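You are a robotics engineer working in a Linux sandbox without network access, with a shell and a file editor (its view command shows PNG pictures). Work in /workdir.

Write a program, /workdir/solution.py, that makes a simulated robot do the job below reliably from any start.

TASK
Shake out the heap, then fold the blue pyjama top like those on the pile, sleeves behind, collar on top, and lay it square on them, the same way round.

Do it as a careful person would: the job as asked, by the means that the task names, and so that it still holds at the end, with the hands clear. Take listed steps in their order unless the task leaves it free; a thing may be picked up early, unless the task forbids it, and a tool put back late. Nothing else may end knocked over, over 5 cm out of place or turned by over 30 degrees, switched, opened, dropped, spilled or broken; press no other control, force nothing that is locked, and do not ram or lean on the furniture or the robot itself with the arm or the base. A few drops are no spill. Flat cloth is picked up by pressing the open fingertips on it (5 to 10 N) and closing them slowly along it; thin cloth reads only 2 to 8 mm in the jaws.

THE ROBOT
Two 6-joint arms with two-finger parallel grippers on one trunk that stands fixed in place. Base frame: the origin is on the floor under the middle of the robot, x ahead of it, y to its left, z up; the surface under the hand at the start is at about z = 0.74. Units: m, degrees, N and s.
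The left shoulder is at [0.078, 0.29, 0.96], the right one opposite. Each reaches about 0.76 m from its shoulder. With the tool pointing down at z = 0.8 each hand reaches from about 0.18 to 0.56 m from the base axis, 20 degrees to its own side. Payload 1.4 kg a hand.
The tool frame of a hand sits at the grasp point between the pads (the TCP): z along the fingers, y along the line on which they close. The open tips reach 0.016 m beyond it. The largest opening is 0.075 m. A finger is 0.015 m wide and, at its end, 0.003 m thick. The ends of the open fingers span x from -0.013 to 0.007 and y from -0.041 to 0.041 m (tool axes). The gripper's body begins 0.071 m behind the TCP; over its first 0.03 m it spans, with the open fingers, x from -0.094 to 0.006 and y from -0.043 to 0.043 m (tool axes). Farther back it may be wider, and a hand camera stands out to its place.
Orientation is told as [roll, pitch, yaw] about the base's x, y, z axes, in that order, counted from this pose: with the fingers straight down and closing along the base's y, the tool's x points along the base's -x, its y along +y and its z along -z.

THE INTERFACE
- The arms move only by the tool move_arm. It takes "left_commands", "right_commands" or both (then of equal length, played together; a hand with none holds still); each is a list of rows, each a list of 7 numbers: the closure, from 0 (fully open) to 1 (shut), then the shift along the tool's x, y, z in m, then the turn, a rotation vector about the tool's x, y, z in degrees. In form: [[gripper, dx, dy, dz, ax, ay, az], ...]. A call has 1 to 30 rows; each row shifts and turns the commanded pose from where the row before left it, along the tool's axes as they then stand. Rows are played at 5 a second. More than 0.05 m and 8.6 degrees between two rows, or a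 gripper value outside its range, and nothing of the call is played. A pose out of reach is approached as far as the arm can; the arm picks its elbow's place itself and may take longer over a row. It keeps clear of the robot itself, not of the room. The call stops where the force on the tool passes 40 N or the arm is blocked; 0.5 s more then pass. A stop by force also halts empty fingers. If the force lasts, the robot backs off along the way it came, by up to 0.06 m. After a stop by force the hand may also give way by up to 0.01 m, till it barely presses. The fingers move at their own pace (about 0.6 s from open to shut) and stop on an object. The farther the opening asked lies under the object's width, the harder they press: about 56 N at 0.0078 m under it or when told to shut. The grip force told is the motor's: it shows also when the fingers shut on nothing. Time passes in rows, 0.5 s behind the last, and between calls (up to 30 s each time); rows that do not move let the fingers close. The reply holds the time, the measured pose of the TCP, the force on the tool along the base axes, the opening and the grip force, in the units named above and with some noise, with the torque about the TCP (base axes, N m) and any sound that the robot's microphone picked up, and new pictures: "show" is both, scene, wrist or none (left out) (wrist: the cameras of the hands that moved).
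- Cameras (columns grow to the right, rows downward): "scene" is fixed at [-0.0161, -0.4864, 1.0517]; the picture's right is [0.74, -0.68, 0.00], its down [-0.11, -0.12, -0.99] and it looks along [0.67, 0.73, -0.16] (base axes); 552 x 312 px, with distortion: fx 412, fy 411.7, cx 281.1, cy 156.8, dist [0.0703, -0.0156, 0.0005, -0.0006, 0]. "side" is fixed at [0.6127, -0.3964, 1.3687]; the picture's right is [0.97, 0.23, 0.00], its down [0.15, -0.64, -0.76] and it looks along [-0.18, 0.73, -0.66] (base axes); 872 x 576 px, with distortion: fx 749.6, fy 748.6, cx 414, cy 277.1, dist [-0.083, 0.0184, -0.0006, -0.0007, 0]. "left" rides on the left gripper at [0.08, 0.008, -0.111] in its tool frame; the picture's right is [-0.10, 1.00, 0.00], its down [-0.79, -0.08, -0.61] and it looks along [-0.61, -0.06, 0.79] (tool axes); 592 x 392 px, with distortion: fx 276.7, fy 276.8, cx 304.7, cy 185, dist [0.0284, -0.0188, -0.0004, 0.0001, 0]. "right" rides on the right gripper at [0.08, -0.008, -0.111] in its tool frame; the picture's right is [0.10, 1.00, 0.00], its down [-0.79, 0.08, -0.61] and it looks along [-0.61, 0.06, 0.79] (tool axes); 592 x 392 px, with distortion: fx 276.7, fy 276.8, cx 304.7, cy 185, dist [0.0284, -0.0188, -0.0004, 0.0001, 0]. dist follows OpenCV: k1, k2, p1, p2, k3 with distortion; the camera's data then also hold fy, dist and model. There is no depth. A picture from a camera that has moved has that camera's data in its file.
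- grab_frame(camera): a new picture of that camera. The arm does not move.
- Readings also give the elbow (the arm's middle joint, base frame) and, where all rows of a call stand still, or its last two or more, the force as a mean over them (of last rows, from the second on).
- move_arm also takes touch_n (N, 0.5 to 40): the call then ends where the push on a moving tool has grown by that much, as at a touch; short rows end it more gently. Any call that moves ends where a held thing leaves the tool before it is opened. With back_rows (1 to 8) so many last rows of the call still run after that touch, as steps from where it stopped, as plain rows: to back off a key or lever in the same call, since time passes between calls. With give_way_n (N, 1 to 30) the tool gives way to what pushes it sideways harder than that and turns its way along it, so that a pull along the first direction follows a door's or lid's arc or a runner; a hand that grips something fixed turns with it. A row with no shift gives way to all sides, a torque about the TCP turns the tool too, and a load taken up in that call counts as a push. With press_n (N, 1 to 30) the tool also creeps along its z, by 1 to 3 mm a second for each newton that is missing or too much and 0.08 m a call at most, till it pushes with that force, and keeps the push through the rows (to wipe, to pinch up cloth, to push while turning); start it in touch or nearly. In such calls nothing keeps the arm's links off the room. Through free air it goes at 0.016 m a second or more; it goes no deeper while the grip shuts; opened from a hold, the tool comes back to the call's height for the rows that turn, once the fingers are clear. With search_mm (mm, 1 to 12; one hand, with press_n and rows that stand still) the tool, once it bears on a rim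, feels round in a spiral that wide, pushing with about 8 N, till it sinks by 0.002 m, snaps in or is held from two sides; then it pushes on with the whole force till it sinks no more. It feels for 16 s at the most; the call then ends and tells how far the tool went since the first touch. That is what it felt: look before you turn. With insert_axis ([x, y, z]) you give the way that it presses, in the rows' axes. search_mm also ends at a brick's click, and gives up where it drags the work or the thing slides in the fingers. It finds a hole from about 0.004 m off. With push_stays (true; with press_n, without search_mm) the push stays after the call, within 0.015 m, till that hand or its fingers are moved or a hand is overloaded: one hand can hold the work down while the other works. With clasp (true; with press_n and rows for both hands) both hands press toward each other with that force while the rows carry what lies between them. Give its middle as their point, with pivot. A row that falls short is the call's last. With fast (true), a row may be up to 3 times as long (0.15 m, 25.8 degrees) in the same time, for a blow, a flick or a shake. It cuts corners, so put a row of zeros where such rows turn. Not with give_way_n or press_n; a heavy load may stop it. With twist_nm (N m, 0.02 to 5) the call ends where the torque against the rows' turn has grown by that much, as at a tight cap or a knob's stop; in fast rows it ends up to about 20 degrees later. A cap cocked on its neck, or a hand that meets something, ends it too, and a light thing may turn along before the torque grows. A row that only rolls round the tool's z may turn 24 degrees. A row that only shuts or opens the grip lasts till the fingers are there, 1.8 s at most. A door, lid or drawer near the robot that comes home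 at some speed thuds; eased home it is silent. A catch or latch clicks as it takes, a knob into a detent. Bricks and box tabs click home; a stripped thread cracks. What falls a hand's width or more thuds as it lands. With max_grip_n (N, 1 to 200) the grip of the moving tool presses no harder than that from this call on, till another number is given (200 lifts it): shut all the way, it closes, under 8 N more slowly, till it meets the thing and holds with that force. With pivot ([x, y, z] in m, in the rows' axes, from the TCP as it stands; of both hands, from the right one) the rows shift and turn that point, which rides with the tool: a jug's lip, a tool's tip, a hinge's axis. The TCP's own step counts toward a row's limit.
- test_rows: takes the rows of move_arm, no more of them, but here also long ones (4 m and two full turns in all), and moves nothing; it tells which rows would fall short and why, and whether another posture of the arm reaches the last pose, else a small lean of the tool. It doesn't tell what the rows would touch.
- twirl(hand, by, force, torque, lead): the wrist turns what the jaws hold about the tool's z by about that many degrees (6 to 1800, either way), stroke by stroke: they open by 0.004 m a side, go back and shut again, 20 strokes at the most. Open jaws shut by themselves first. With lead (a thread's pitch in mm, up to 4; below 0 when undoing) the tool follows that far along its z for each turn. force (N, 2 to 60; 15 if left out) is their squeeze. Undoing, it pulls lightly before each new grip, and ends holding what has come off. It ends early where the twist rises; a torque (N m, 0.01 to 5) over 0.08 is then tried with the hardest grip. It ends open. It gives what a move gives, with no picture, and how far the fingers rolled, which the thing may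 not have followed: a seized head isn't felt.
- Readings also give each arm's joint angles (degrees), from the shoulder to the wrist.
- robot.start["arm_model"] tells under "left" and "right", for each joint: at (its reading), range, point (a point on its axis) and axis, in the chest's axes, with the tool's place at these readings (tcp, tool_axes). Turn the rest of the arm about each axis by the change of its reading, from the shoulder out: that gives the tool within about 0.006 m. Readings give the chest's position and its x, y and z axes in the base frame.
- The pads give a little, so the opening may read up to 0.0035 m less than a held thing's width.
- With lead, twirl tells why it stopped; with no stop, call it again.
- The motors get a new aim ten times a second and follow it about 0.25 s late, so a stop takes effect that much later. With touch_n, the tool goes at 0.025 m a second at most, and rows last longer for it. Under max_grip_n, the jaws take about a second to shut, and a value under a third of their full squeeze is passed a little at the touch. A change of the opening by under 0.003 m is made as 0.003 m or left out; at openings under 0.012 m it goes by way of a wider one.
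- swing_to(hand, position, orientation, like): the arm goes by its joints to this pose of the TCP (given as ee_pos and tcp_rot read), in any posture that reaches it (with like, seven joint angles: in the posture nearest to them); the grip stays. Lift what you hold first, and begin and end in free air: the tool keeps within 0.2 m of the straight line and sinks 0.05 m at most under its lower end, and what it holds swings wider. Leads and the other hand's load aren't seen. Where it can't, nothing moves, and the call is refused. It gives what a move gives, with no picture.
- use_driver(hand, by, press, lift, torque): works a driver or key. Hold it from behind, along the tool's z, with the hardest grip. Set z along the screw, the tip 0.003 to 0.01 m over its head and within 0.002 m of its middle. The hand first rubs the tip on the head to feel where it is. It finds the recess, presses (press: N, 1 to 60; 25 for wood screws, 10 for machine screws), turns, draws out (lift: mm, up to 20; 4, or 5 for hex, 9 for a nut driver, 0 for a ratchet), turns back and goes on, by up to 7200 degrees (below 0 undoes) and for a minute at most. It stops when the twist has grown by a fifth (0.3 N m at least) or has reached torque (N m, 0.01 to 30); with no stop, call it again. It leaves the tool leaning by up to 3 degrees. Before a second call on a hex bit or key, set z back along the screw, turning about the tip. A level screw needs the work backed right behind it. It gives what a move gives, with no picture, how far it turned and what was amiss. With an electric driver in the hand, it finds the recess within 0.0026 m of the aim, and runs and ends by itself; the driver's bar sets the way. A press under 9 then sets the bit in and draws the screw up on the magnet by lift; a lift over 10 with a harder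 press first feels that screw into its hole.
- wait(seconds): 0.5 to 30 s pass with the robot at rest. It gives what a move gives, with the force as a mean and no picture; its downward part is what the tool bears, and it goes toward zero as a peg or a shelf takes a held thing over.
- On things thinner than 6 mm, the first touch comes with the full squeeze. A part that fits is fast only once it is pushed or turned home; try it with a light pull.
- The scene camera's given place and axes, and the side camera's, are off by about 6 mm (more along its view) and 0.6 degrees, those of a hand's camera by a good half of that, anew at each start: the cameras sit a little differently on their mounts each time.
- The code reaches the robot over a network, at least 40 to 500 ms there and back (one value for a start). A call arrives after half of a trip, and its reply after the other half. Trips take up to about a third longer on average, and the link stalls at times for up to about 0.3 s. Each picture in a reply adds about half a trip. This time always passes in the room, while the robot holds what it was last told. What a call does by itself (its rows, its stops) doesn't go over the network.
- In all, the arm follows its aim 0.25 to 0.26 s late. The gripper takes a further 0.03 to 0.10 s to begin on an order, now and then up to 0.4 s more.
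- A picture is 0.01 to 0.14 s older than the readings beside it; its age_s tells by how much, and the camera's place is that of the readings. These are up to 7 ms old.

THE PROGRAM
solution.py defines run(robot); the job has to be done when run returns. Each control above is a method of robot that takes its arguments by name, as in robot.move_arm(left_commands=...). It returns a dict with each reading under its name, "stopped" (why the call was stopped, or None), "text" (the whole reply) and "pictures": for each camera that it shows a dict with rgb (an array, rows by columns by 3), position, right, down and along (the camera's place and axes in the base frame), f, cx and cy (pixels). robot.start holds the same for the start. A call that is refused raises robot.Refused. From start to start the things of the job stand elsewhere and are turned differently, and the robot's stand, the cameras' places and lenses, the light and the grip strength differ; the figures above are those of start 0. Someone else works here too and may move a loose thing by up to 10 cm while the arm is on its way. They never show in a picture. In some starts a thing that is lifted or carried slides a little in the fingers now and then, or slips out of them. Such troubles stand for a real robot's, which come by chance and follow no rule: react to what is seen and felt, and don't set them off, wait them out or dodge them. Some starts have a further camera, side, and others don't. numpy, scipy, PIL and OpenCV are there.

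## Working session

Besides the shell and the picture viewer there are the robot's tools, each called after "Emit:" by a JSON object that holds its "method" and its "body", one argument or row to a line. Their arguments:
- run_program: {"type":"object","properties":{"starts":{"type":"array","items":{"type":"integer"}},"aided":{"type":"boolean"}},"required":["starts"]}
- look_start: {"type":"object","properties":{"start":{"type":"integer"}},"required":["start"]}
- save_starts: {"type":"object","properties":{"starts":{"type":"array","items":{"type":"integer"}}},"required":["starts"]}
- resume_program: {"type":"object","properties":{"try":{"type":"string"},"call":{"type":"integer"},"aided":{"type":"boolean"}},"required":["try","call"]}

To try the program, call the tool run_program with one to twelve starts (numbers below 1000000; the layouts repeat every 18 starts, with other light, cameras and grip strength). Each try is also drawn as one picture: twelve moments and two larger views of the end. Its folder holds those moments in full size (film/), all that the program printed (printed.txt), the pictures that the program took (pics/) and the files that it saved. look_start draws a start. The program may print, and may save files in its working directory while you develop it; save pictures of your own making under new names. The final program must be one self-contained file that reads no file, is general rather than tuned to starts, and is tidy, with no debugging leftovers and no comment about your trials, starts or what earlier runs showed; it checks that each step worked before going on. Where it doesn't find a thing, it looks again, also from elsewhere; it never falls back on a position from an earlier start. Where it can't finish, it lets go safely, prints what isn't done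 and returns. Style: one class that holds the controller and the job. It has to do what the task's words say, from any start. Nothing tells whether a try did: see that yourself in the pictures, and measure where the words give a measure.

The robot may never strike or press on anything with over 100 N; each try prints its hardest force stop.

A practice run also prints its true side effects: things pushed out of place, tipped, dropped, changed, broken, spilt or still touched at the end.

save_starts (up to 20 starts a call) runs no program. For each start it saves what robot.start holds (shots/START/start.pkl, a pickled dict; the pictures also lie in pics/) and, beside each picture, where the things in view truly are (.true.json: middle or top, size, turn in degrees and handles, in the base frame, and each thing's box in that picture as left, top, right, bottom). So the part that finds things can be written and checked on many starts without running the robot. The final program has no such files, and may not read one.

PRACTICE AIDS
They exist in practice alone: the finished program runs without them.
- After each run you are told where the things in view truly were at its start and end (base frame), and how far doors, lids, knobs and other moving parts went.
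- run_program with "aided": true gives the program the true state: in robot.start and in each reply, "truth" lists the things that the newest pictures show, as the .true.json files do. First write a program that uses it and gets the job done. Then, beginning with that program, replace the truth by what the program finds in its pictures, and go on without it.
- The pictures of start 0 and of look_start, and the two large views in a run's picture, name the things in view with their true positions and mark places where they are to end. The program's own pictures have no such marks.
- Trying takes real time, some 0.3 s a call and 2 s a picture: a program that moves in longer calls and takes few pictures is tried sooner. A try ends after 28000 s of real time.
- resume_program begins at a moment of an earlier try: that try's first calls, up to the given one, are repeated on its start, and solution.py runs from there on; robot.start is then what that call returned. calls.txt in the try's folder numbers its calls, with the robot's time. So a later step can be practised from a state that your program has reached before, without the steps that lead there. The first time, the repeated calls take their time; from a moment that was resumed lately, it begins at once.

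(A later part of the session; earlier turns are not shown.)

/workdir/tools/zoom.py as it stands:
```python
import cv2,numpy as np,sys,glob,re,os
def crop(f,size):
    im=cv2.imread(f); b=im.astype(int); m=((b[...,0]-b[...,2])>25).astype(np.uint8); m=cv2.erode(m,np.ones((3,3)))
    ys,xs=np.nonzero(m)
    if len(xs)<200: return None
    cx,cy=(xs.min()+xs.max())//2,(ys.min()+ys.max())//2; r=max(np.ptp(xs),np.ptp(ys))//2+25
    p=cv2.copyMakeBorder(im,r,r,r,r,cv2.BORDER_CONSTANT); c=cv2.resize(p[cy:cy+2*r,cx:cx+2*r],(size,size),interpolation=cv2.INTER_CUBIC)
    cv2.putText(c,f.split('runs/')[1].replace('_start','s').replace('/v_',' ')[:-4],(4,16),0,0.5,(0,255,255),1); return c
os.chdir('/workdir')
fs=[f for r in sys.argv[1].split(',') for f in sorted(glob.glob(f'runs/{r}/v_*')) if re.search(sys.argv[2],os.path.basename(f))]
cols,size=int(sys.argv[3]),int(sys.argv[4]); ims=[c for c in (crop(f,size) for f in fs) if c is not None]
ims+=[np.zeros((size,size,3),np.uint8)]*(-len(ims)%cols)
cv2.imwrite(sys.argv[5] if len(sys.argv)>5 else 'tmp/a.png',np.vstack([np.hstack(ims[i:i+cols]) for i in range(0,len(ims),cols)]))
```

```bash
cd /workdir; python3 tools/zoom.py '013_start*' 'crossed_side' 4 440 tmp/a.png; python3 tools/zoom.py '013_start*' 'laid_side|back_side' 4 440 tmp/b.png; cat runs/013_start9/log.txt | cut -c1-260
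```

```text
VARIANT {'grip': 0.155}
  SEE blue x=0.271 y=0.025 z=0.743 heading=-0.116 scale=1.000 seen=0.892 agrees=0.970 sticks_out=0.001 mid [0.496 0.025] [ 0.3 -1.5  1.7  0.4  3.5  0.2] [ 1.3  0.1  1.6 -0.3 -3.4  0.9]
  TRUE centre=[0.499, 0.022, 0.742] neck=[0.702, 0.021, 0.742] [[0.268, 0.19, 0.742], [0.267, -0.143, 0.742]] neck seen [0.705 0.025]
#1 5s look_ove n3 |l [0.302 0.195 0.988] [ 0. -2.  0.] e[ 1.  0. -2.] F-1 w0.0 |r [ 0.302 -0.145  0.989] [-1. -2. -0.] e[ 1.  0. -1.] F-2 w0.0
#2 7s look_ove n4 |l [0.468 0.193 0.991] [ 0. 10. -2.] e[ 2. -2.  1.] F-2 w0.0 |r [ 0.467 -0.143  0.992] [ 1. 12.  3.] e[1. 2. 2.] F-0 w0.0
  SEE blue x=0.273 y=0.025 z=0.743 heading=-0.587 scale=1.002 agrees=0.989 sticks_out=0.001 mid [0.498 0.022] [ 0.4 -1.6  2.1 -2.5  3.5 -0.5] [ 0.8  0.2  2.2 -1.1 -3.6 -0.7]
  TRUE centre=[0.499, 0.022, 0.742] neck=[0.702, 0.021, 0.742] [[0.268, 0.19, 0.742], [0.267, -0.143, 0.742]] neck seen [0.708 0.02 ]
#3 18s look_at_ n7 |l [0.299 0.101 1.027] [-30.  10.  -1.] e[-1.  1. -3.] F2 w0.0 |r [ 0.303 -0.381  1.002] [-0. -1. -3.] e[ 2. -1.  2.] F1 w0.0
  SEE green x=0.155 y=-0.425 z=0.777 heading=2.240 scale=0.967 crease=0.233 left=0.089 right=0.089 seen=0.657 agrees=0.980 sticks_out=0.008 mid [ 0.484 -0.412]
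  TRUE centre=[0.49, -0.398, 0.771] yaw=-87.0  neck seen [ 0.574 -0.408]
#4 21s look_at_ n5 |l [0.298 0.101 1.028] [-30.  10.  -0.] e[-2.  1. -2.] F-3 w0.0 |r [ 0.3   -0.305  1.   ] [-23.  -1.  -1.] e[-1. -5.  0.] F1 w0.0
  SEE green x=0.154 y=-0.423 z=0.777 heading=2.190 scale=0.968 crease=0.233 left=0.089 right=0.089 seen=0.667 agrees=0.990 sticks_out=0.004 mid [ 0.484 -0.41 ]
  TRUE centre=[0.49, -0.398, 0.771] yaw=-87.0  neck seen [ 0.574 -0.407]
#5 24s look_at_ n7 |l [0.298 0.102 1.029] [-30.  10.  -0.] e[-2.  2. -1.] F0 w0.0 |r [ 0.303 -0.421  1.001] [13. -3. -3.] e[ 2. -1.  1.] F-2 w0.0
  SEE green x=0.151 y=-0.431 z=0.777 heading=3.445 scale=0.979 crease=0.233 left=0.089 right=0.089 seen=0.725 agrees=0.995 sticks_out=0.003 mid [ 0.485 -0.411]
  TRUE centre=[0.49, -0.398, 0.771] yaw=-87.0  neck seen [ 0.575 -0.406]
#6 28s look_ove n7 |l [0.3   0.197 0.99 ] [-2. -3.  1.] e[-1.  5. -0.] F1 w0.0 |r [ 0.301 -0.151  0.989] [ 1. -2. -1.] e[-0. -3. -1.] F-1 w0.0
  SEE blue x=0.273 y=0.024 z=0.743 heading=-0.358 scale=1.002 seen=0.686 agrees=0.979 sticks_out=0.001 mid [0.499 0.023]
  TRUE centre=[0.499, 0.022, 0.742] neck=[0.702, 0.021, 0.742] [[0.268, 0.19, 0.742], [0.267, -0.143, 0.742]] neck seen [0.708 0.022]
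#7 31s look_ove n4 |l [0.3   0.274 0.991] [-23.  -4.   0.] e[-2.  2.  1.] F2 w0.0 |r [ 0.299 -0.072  0.988] [-22.  -3.   1.] e[-2. -5. -2.] F0 w0.0
  SEE blue x=0.272 y=0.023 z=0.743 heading=-0.347 scale=1.001 seen=0.922 agrees=0.982 sticks_out=0.001 mid [0.497 0.022]
  TRUE centre=[0.499, 0.022, 0.742] neck=[0.702, 0.021, 0.742] [[0.268, 0.19, 0.742], [0.267, -0.143, 0.742]] neck seen [0.707 0.021]
#8 37s pinch n15 |l [0.489 0.183 0.799] [89.  1.  1.] e[-5.  6. -1.] F1 w60.0 |r [ 0.488 -0.135  0.799] [90. -0.  1.] e[-3. -2. -1.] F1 w60.0
   near left d[-4.2  6.8] agrees 1.00
   near right d[0.3 6. ] agrees 0.78
#9 39s pinch n3 |l [0.486 0.19  0.758] [90.  1.  1.] e[-3.  6. -0.] F1 w60.0 |r [ 0.49  -0.131  0.758] [90. -0.  1.] e[-2. -3.  0.] F1 w60.0
#10 40s pinch n1 |l [0.489 0.186 0.748] [89.  1. -0.] e[0. 2. 0.] F2 w60.0 |r [ 0.492 -0.128  0.747] [90. -0.  0.] e[ 0. -1. -1.] F1 w60.0
#11 42s pinch n6 |l [0.489 0.184 0.74 ] [89.  0.  0.] e[0. 0. 3.] F11 w60.0 T-0.35 lean0.1 |r [ 0.493 -0.129  0.743] [90. -1. -0.] e[0. 0. 3.] F11 w59.9 T0.16 lean-0.3
#12 50s pinch n5 |l [0.487 0.18  0.74 ] [89. -1.  0.] e[0. 0. 3.] F8 w4.0 T-0.08 lean0.4 |r [ 0.495 -0.13   0.743] [90. -1. -1.] e[0. 0. 3.] F10 w4.6 T-0.03 lean-1.1
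#13 54s carry n13 |l [0.471 0.187 1.024] [ 91.  -3. -10.] e[ 4.  4. -6.] F-2 w3.8 |r [ 0.471 -0.126  1.022] [ 92.   4. -15.] e[-4.  6. -8.] F-2 w4.4
      hem [[0.469, 0.19, 0.83], [0.445, -0.128, 0.823]] slv [[0.425, -0.163, 0.9], [0.44, 0.201, 0.891]] neck [0.476, 0.022, 0.828]
#14 57s shake_an n6 |l [0.47  0.187 1.026] [ 91.  -3. -10.] e[ 4.  4. -4.] F1 w3.8 |r [ 0.47  -0.127  1.023] [ 92.   3. -15.] e[-5.  5. -7.] F4 w4.4
#15 64s carry n26 |l [ 0.606 -0.111  0.997] [  9.  29. -50.] e[-2.  5. -3.] F0 w3.6 |r [ 0.293 -0.139  0.995] [ 7.  7. -7.] e[-1.  4. -5.] F-0 w4.2
      hem [[0.614, -0.1, 0.804], [0.292, -0.121, 0.797]] slv [[0.258, -0.109, 0.867], [0.613, -0.081, 0.868]] neck [0.451, -0.134, 0.802]
#16 67s carry n21 |l [ 0.607 -0.112  0.989] [  8.  28. -51.] e[0. 0. 0.] F1 w3.6 |r [ 0.292 -0.137  0.979] [  7.   5. -11.] e[0. 0. 0.] F0 w4.2 STOP None [('left hand out of reach, approached as far as the arm can', 'row 3 (row 3: the arm is stretched; short b
      hem [[0.619, -0.109, 0.796], [0.297, -0.121, 0.78]] slv [[0.255, -0.108, 0.852], [0.619, -0.09, 0.86]] neck [0.456, -0.135, 0.79]
#17 72s carry n21 |l [0.597 0.012 0.842] [  6.  11. -41.] e[0. 0. 0.] F1 w3.6 |r [ 0.284 -0.029  0.848] [  5.  -1. -25.] e[0. 0. 0.] F0 w4.2 STOP None [('right hand out of reach, approached as far as the arm can', 'row 19 (row 19: the arm would meet the other 
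      hem [[0.61, -0.102, 0.745], [0.291, -0.125, 0.744]] slv [[0.252, -0.04, 0.741], [0.618, -0.016, 0.741]] neck [0.449, -0.128, 0.745]
#18 73s carry n4 |l [0.597 0.012 0.842] [  6.  11. -41.] e[0. 0. 0.] F1 w3.6 |r [ 0.284 -0.027  0.847] [  5.  -1. -25.] e[0. 0. 0.] F1 w4.2 STOP None [('left hand out of reach, approached as far as the arm can', 'row 1 (row 1: the arm is stretched; short by 0.
      hem [[0.61, -0.102, 0.745], [0.291, -0.125, 0.744]] slv [[0.252, -0.04, 0.741], [0.618, -0.016, 0.741]] neck [0.449, -0.128, 0.745]
#19 75s carry n10 |l [0.595 0.017 0.834] [  6.  10. -41.] e[0. 0. 0.] F-2 w3.6 |r [ 0.284 -0.019  0.839] [  5.  -2. -24.] e[0. 0. 0.] F-1 w4.2 STOP stopped in row 3 (left hand): the arm was blocked (arm near the other arm); the commanded pose is now the measur
      hem [[0.61, -0.102, 0.745], [0.291, -0.125, 0.744]] slv [[0.252, -0.04, 0.741], [0.617, -0.014, 0.741]] neck [0.45, -0.128, 0.745]
#20 77s carry n10 |l [0.594 0.025 0.833] [  7.   9. -41.] e[0. 0. 0.] F1 w3.6 |r [ 0.285 -0.016  0.839] [  5.  -1. -24.] e[0. 0. 0.] F0 w4.2 STOP None [('right hand out of reach, approached as far as the arm can', 'row 1 (row 1: the arm would meet the other ar
      hem [[0.61, -0.102, 0.745], [0.291, -0.126, 0.744]] slv [[0.252, -0.04, 0.741], [0.616, -0.012, 0.741]] neck [0.449, -0.128, 0.745]
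#21 81s carry n10 |l [0.586 0.107 0.755] [  7.   4. -38.] e[-2. -1. -5.] F-2 w3.6 |r [0.278 0.081 0.759] [  5. -15.  -5.] e[ 3. -0. -1.] F1 w4.2
      hem [[0.607, -0.082, 0.742], [0.284, -0.102, 0.742]] slv [[0.248, 0.002, 0.741], [0.614, 0.016, 0.741]] neck [0.442, -0.104, 0.745]
#22 83s release n1 |l [0.591 0.108 0.759] [  5.   6. -38.] e[ 2. -0. -1.] F0 w41.6 |r [0.277 0.083 0.759] [  5. -15.  -5.] e[ 2.  2. -1.] F1 w41.0
#23 85s release n7 |l [0.586 0.138 0.863] [  5.   9. -33.] e[ 1.  0. -7.] F-2 w41.6 |r [0.275 0.112 0.865] [  6. -10.   5.] e[ 2.  1. -5.] F-1 w41.0
#24 89s look_at_ n13 |l [0.302 0.1   1.026] [-30.  10.  -6.] e[ 2. -0. -4.] F2 w0.0 |r [ 0.394 -0.411  0.997] [-0.  4. -5.] e[-1.  1. -3.] F-2 w0.0
  SEE green x=0.152 y=-0.428 z=0.777 heading=3.119 scale=0.981 crease=0.233 left=0.089 right=0.089 seen=0.877 sticks_out=0.004 mid [ 0.487 -0.41 ]
  TRUE centre=[0.49, -0.398, 0.771] yaw=-87.0  neck seen [ 0.577 -0.405]
  TELL 25 crossed [[0.607, -0.083, 0.742], [0.284, -0.102, 0.742], [0.248, 0.002, 0.741], [0.614, 0.015, 0.741]] neck [0.443, -0.104, 0.745] top 0.771 corners [[0.284, -0.102, 0.742], [0.607, -0.083, 0.742], [0.627, 0.085, 0.743], [0.244, 0.06, 0.744]]
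      green [0.49, -0.398, 0.771] 3.0
      red [0.489, -0.394, 0.75] 0.0
GOAL [ 0.475 -0.291] -10.081303284872813 0.12000000000000002
#26 92s push_pil n5 |r [ 0.491 -0.531  0.847] [ 1.  7. -8.] e[-5.  4. -3.] F-0 w0.0
#27 94s push_pil n5 |r [ 0.493 -0.534  0.764] [ 2.  7. -9.] e[-3.  1. -1.] F2 w0.0
#28 99s push_pil n17 |r [ 0.461 -0.389  0.748] [ 3. 32. -7.] e[ 1. -4. -4.] F-0 w0.0
#29 101s push_pil n5 |r [ 0.469 -0.423  0.857] [ 2. 35. -6.] e[ 7. -3. -3.] F-1 w0.0
#30 104s look_at_ n7 |l [0.3   0.1   1.026] [-30.  11.  -2.] e[-0. -0. -4.] F-3 w0.0 |r [ 0.388 -0.291  0.998] [ 1.  3. -1.] e[ 4. -1. -2.] F-2 w0.0
  SEE green x=0.167 y=-0.197 z=0.777 heading=-15.839 scale=0.993 crease=0.233 left=0.089 right=0.089 seen=0.789 agrees=0.963 sticks_out=0.004 mid [ 0.493 -0.29 ]
  TRUE centre=[0.492, -0.285, 0.771] yaw=-105.0  neck seen [ 0.581 -0.315]
  TELL 31 pushed [[0.607, -0.083, 0.742], [0.284, -0.102, 0.742], [0.248, 0.002, 0.741], [0.614, 0.015, 0.741]] neck [0.443, -0.104, 0.745] top 0.771 corners [[0.284, -0.102, 0.742], [0.607, -0.083, 0.742], [0.627, 0.085, 0.743], [0.244, 0.06, 0.744]]
      green [0.492, -0.285, 0.771] -15.0
      red [0.487, -0.296, 0.75] -13.0
GOAL [ 0.493 -0.29 ] -15.839377229502478 0.0
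#32 109s pile_see n12 |l [ 0.427 -0.173  0.857] [-16.  19. -24.] e[ 1.  5. -5.] F2 w59.9 |r [ 0.573 -0.222  0.861] [-22.  -2.  29.] e[ 0. -2. -1.] F-0 w60.0
   near left d[-5.7  4.6] agrees 1.00
   near right d[-1.7  1.4] agrees 1.00
  PILE left x=0.156 y=-0.196 z=0.777 heading=-15.222 scale=1.021 crease=0.233 left=0.089 right=0.089 seen=0.172 sticks_out=0.002 [ 0.492 -0.287]
  PILE right x=0.188 y=-0.206 z=0.777 heading=-14.549 scale=0.942 crease=0.233 left=0.089 right=0.089 seen=0.500 sticks_out=0.003 [ 0.5   -0.287]
#33 111s  n3 |l [ 0.428 -0.177  0.953] [-15.  24. -29.] e[ 2.  1. -9.] F0 w59.9 |r [ 0.577 -0.22   0.963] [-20.   8.  31.] e[ 4. -0.  1.] F-0 w60.0
#34 114s look_ove n10 |l [0.221 0.17  0.985] [ 0.  0. -7.] e[ 1. -0. -5.] F1 w0.0 |r [ 0.224 -0.169  0.989] [-0. -3.  7.] e[ 4.  1. -1.] F2 w0.0
  SEE blue x=0.430 y=0.329 z=0.745 heading=-86.330 scale=0.994 crease=0.222 hem=0.432 seen=0.696 agrees=0.881 sticks_out=0.006 mid [ 0.452 -0.004]
  TRUE centre=[0.437, 0.01, 0.746] neck=[0.443, -0.104, 0.745] [[0.607, -0.083, 0.742], [0.284, -0.102, 0.742]] neck seen [ 0.458 -0.102]
#35 119s pinch n14 |l [0.537 0.099 0.8  ] [-86.  18.   1.] e[ 3.  2. -2.] F0 w59.7 |r [ 0.547 -0.057  0.801] [-86. -14.   1.] e[ 4. -2. -1.] F0 w59.9
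   near left d[4.  3.1] agrees 0.64
   near right d[-16.6   1.7] agrees 0.72
#36 122s pinch n3 |l [0.538 0.103 0.759] [-86.  17.   0.] e[-0.  3. -1.] F1 w59.7 |r [ 0.527 -0.056  0.754] [-86. -14.  -1.] e[ 0. -3. -6.] F-1 w59.9
#37 123s pinch n1 |l [0.538 0.104 0.751] [-86.  18.   0.] e[ 0. -1.  1.] F2 w59.7 |r [ 0.527 -0.056  0.751] [-86. -14.  -0.] e[-1.  0.  1.] F-2 w59.9
#38 124s pinch n6 |l [0.539 0.101 0.745] [-86.  18.  -0.] e[0. 0. 3.] F10 w59.7 T0.17 lean-0.1 |r [ 0.528 -0.05   0.746] [-86. -15.   0.] e[0. 0. 3.] F8 w59.9 T0.09 lean0.1
#39 133s pinch n5 |l [0.538 0.1   0.745] [-86.  19.  -0.] e[0. 0. 3.] F9 w4.9 T0.04 lean-0.3 |r [ 0.531 -0.042  0.746] [-86. -17.   1.] e[0. 0. 3.] F8 w5.3 T0.05 lean1.0
#40 138s carry n19 |l [0.406 0.07  1.135] [-80.  28.  19.] e[ 2. -0. -5.] F3 w4.9 |r [ 0.43  -0.081  1.129] [-80. -19.  24.] e[ -6.  -8. -11.] F-2 w5.1
      hem [[0.455, -0.102, 1.071], [0.454, -0.107, 0.889]] slv [[0.406, -0.055, 0.809], [0.456, 0.002, 1.018]] neck [0.44, -0.122, 1.061]
#41 145s carry n23 |l [ 0.432 -0.13   1.148] [-17.  69. -17.] e[-1.  7. -4.] F-4 w4.6 |r [ 0.563 -0.181  1.14 ] [-25.  24.  46.] e[-16.  -8. -12.] F-3 w5.1
      hem [[0.601, -0.189, 1.102], [0.601, -0.193, 0.914]] slv [[0.512, -0.209, 0.831], [0.521, -0.123, 1.039]] neck [0.586, -0.225, 1.084]
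#42 151s carry n23 |l [ 0.411 -0.224  1.048] [-16.  48. -26.] e[0. 0. 0.] F-1 w4.6 |r [ 0.555 -0.276  1.039] [-18.  22.  15.] e[0. 0. 0.] F2 w5.1 STOP None [('left hand out of reach, approached as far as the arm can', 'row 19 (row 19: the arm is stretched; sho
      hem [[0.588, -0.273, 0.992], [0.595, -0.262, 0.813]] slv [[0.539, -0.239, 0.783], [0.5, -0.229, 0.924]] neck [0.588, -0.304, 0.987]
#43 155s carry n11 |l [ 0.39  -0.304  1.007] [-17.  41. -44.] e[ 2. -4. 10.] F-1 w4.6 |r [ 0.54  -0.341  1.   ] [-14.  19.   3.] e[ 3. -3.  3.] F-1 w4.9
      hem [[0.573, -0.333, 0.951], [0.588, -0.275, 0.8]] slv [[0.535, -0.24, 0.783], [0.485, -0.306, 0.88]] neck [0.583, -0.355, 0.948]
#44 158s carry n7 |l [ 0.374 -0.348  0.959] [-18.  37. -53.] e[-2. -1. -1.] F0 w4.6 |r [ 0.526 -0.385  0.963] [-16.  14.  -2.] e[1. 0. 3.] F2 w4.9
      hem [[0.558, -0.374, 0.911], [0.587, -0.294, 0.8]] slv [[0.535, -0.241, 0.783], [0.476, -0.35, 0.836]] neck [0.572, -0.391, 0.908]
#45 162s carry n12 |l [ 0.405 -0.243  0.832] [-15.  23. -51.] e[ -2. -10.  -0.] F1 w4.6 |r [ 0.559 -0.278  0.835] [-13.   6.   1.] e[ 4. -9.  3.] F0 w4.9
      hem [[0.583, -0.31, 0.795], [0.586, -0.289, 0.788]] slv [[0.535, -0.241, 0.783], [0.488, -0.355, 0.794]] neck [0.592, -0.341, 0.808]
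#46 164s carry n8 |l [ 0.419 -0.19   0.801] [-16.  11. -58.] e[ 0. -2. -5.] F2 w4.6 |r [ 0.568 -0.224  0.806] [-14.   8.   1.] e[ 2.  1. -0.] F1 w4.9
      hem [[0.592, -0.269, 0.783], [0.584, -0.276, 0.783]] slv [[0.535, -0.24, 0.782], [0.497, -0.316, 0.806]] neck [0.601, -0.29, 0.788]
#47 167s release n1 |l [ 0.415 -0.189  0.802] [-16.  10. -59.] e[-4. -1. -4.] F0 w41.4 |r [ 0.571 -0.224  0.801] [-15.   9.   1.] e[ 5.  1. -5.] F-1 w41.0
#48 169s release n7 |l [ 0.425 -0.158  0.906] [-16.  10. -59.] e[ -2.   1. -10.] F-1 w41.4 |r [ 0.579 -0.195  0.909] [-15.  18.   6.] e[ 5.  1. -7.] F-1 w41.0
#49 172s look_at_ n10 |l [0.298 0.105 1.016] [-30.  10. -15.] e[ -2.   5. -14.] F2 w0.0 |r [ 0.405 -0.284  0.992] [-1.  6.  0.] e[ 2.  5. -8.] F1 w0.0
  SEE blue x=0.182 y=-0.222 z=0.794 heading=-12.218 scale=0.993 crease=0.223 left=0.101 right=0.083 seen=0.775 agrees=0.781 sticks_out=0.012 mid [ 0.509 -0.293]
  TRUE centre=[0.494, -0.275, 0.797] neck=[0.601, -0.293, 0.785] [[0.591, -0.271, 0.783], [0.583, -0.276, 0.783]] neck seen [ 0.603 -0.313]
  TELL 50 laid [[0.591, -0.271, 0.783], [0.583, -0.276, 0.783], [0.535, -0.24, 0.782], [0.497, -0.317, 0.806]] neck [0.601, -0.293, 0.785] top 0.828 corners [[0.59, -0.371, 0.797], [0.603, -0.207, 0.79], [0.408, -0.175, 0.801], [0.403, -0.333, 0.801]]
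      green [0.492, -0.285, 0.771] -15.0
      red [0.487, -0.296, 0.75] -13.0
#51 176s push_pil n11 |r [ 0.516 -0.156  0.841] [-16.  27. -34.] e[10.  7. -9.] F1 w0.0
#52 178s push_pil n5 |r [ 0.513 -0.163  0.76 ] [-18.  29. -36.] e[ 8.  0. -5.] F1 w0.0
#53 182s push_pil n15 |r [ 0.482 -0.245  0.752] [-18.  36. -35.] e[0. 0. 0.] F1 w0.0 STOP stopped in row 11 (right hand): the force on the tool passed its limit at 40 N (the readings are from after the stop); the commanded pose is now the measured one []
#54 184s push_pil n7 |r [ 0.472 -0.284  0.751] [-17.  38. -33.] e[0. 0. 0.] F2 w0.0 STOP stopped in row 7 (right hand): the force on the tool passed its limit at 40 N (the readings are from after the stop); the commanded pose is now the measured one []
#55 186s push_pil n3 |r [ 0.461 -0.31   0.75 ] [-16.  38. -35.] e[ 2.  6. -2.] F1 w0.0
#56 188s push_pil n5 |r [ 0.472 -0.28   0.856] [-16.  37. -35.] e[ 4.  2. -4.] F-2 w0.0
#57 192s look_at_ n13 |l [0.298 0.105 1.015] [-31.  11.  -5.] e[ -2.   5. -15.] F-3 w0.0 |r [ 0.395 -0.41   1.   ] [ -1.   3. -10.] e[-1.  0. -0.] F-1 w0.0
  SEE blue x=0.164 y=-0.414 z=0.794 heading=4.182 scale=0.981 crease=0.228 left=0.084 right=0.101 seen=0.716 agrees=0.788 sticks_out=0.010 mid [ 0.496 -0.39 ]
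  TRUE centre=[0.486, -0.388, 0.796] neck=[0.595, -0.378, 0.785] [[0.577, -0.358, 0.783], [0.572, -0.364, 0.783]] neck seen [ 0.589 -0.383]
  TELL 58 back [[0.577, -0.358, 0.783], [0.572, -0.364, 0.783], [0.517, -0.342, 0.782], [0.5, -0.427, 0.805]] neck [0.595, -0.378, 0.785] top 0.827 corners [[0.421, -0.473, 0.805], [0.604, -0.457, 0.794], [0.569, -0.288, 0.798], [0.375, -0.316, 0.801]]
      green [0.487, -0.394, 0.771] 1.0
      red [0.487, -0.4, 0.75] 2.0
```

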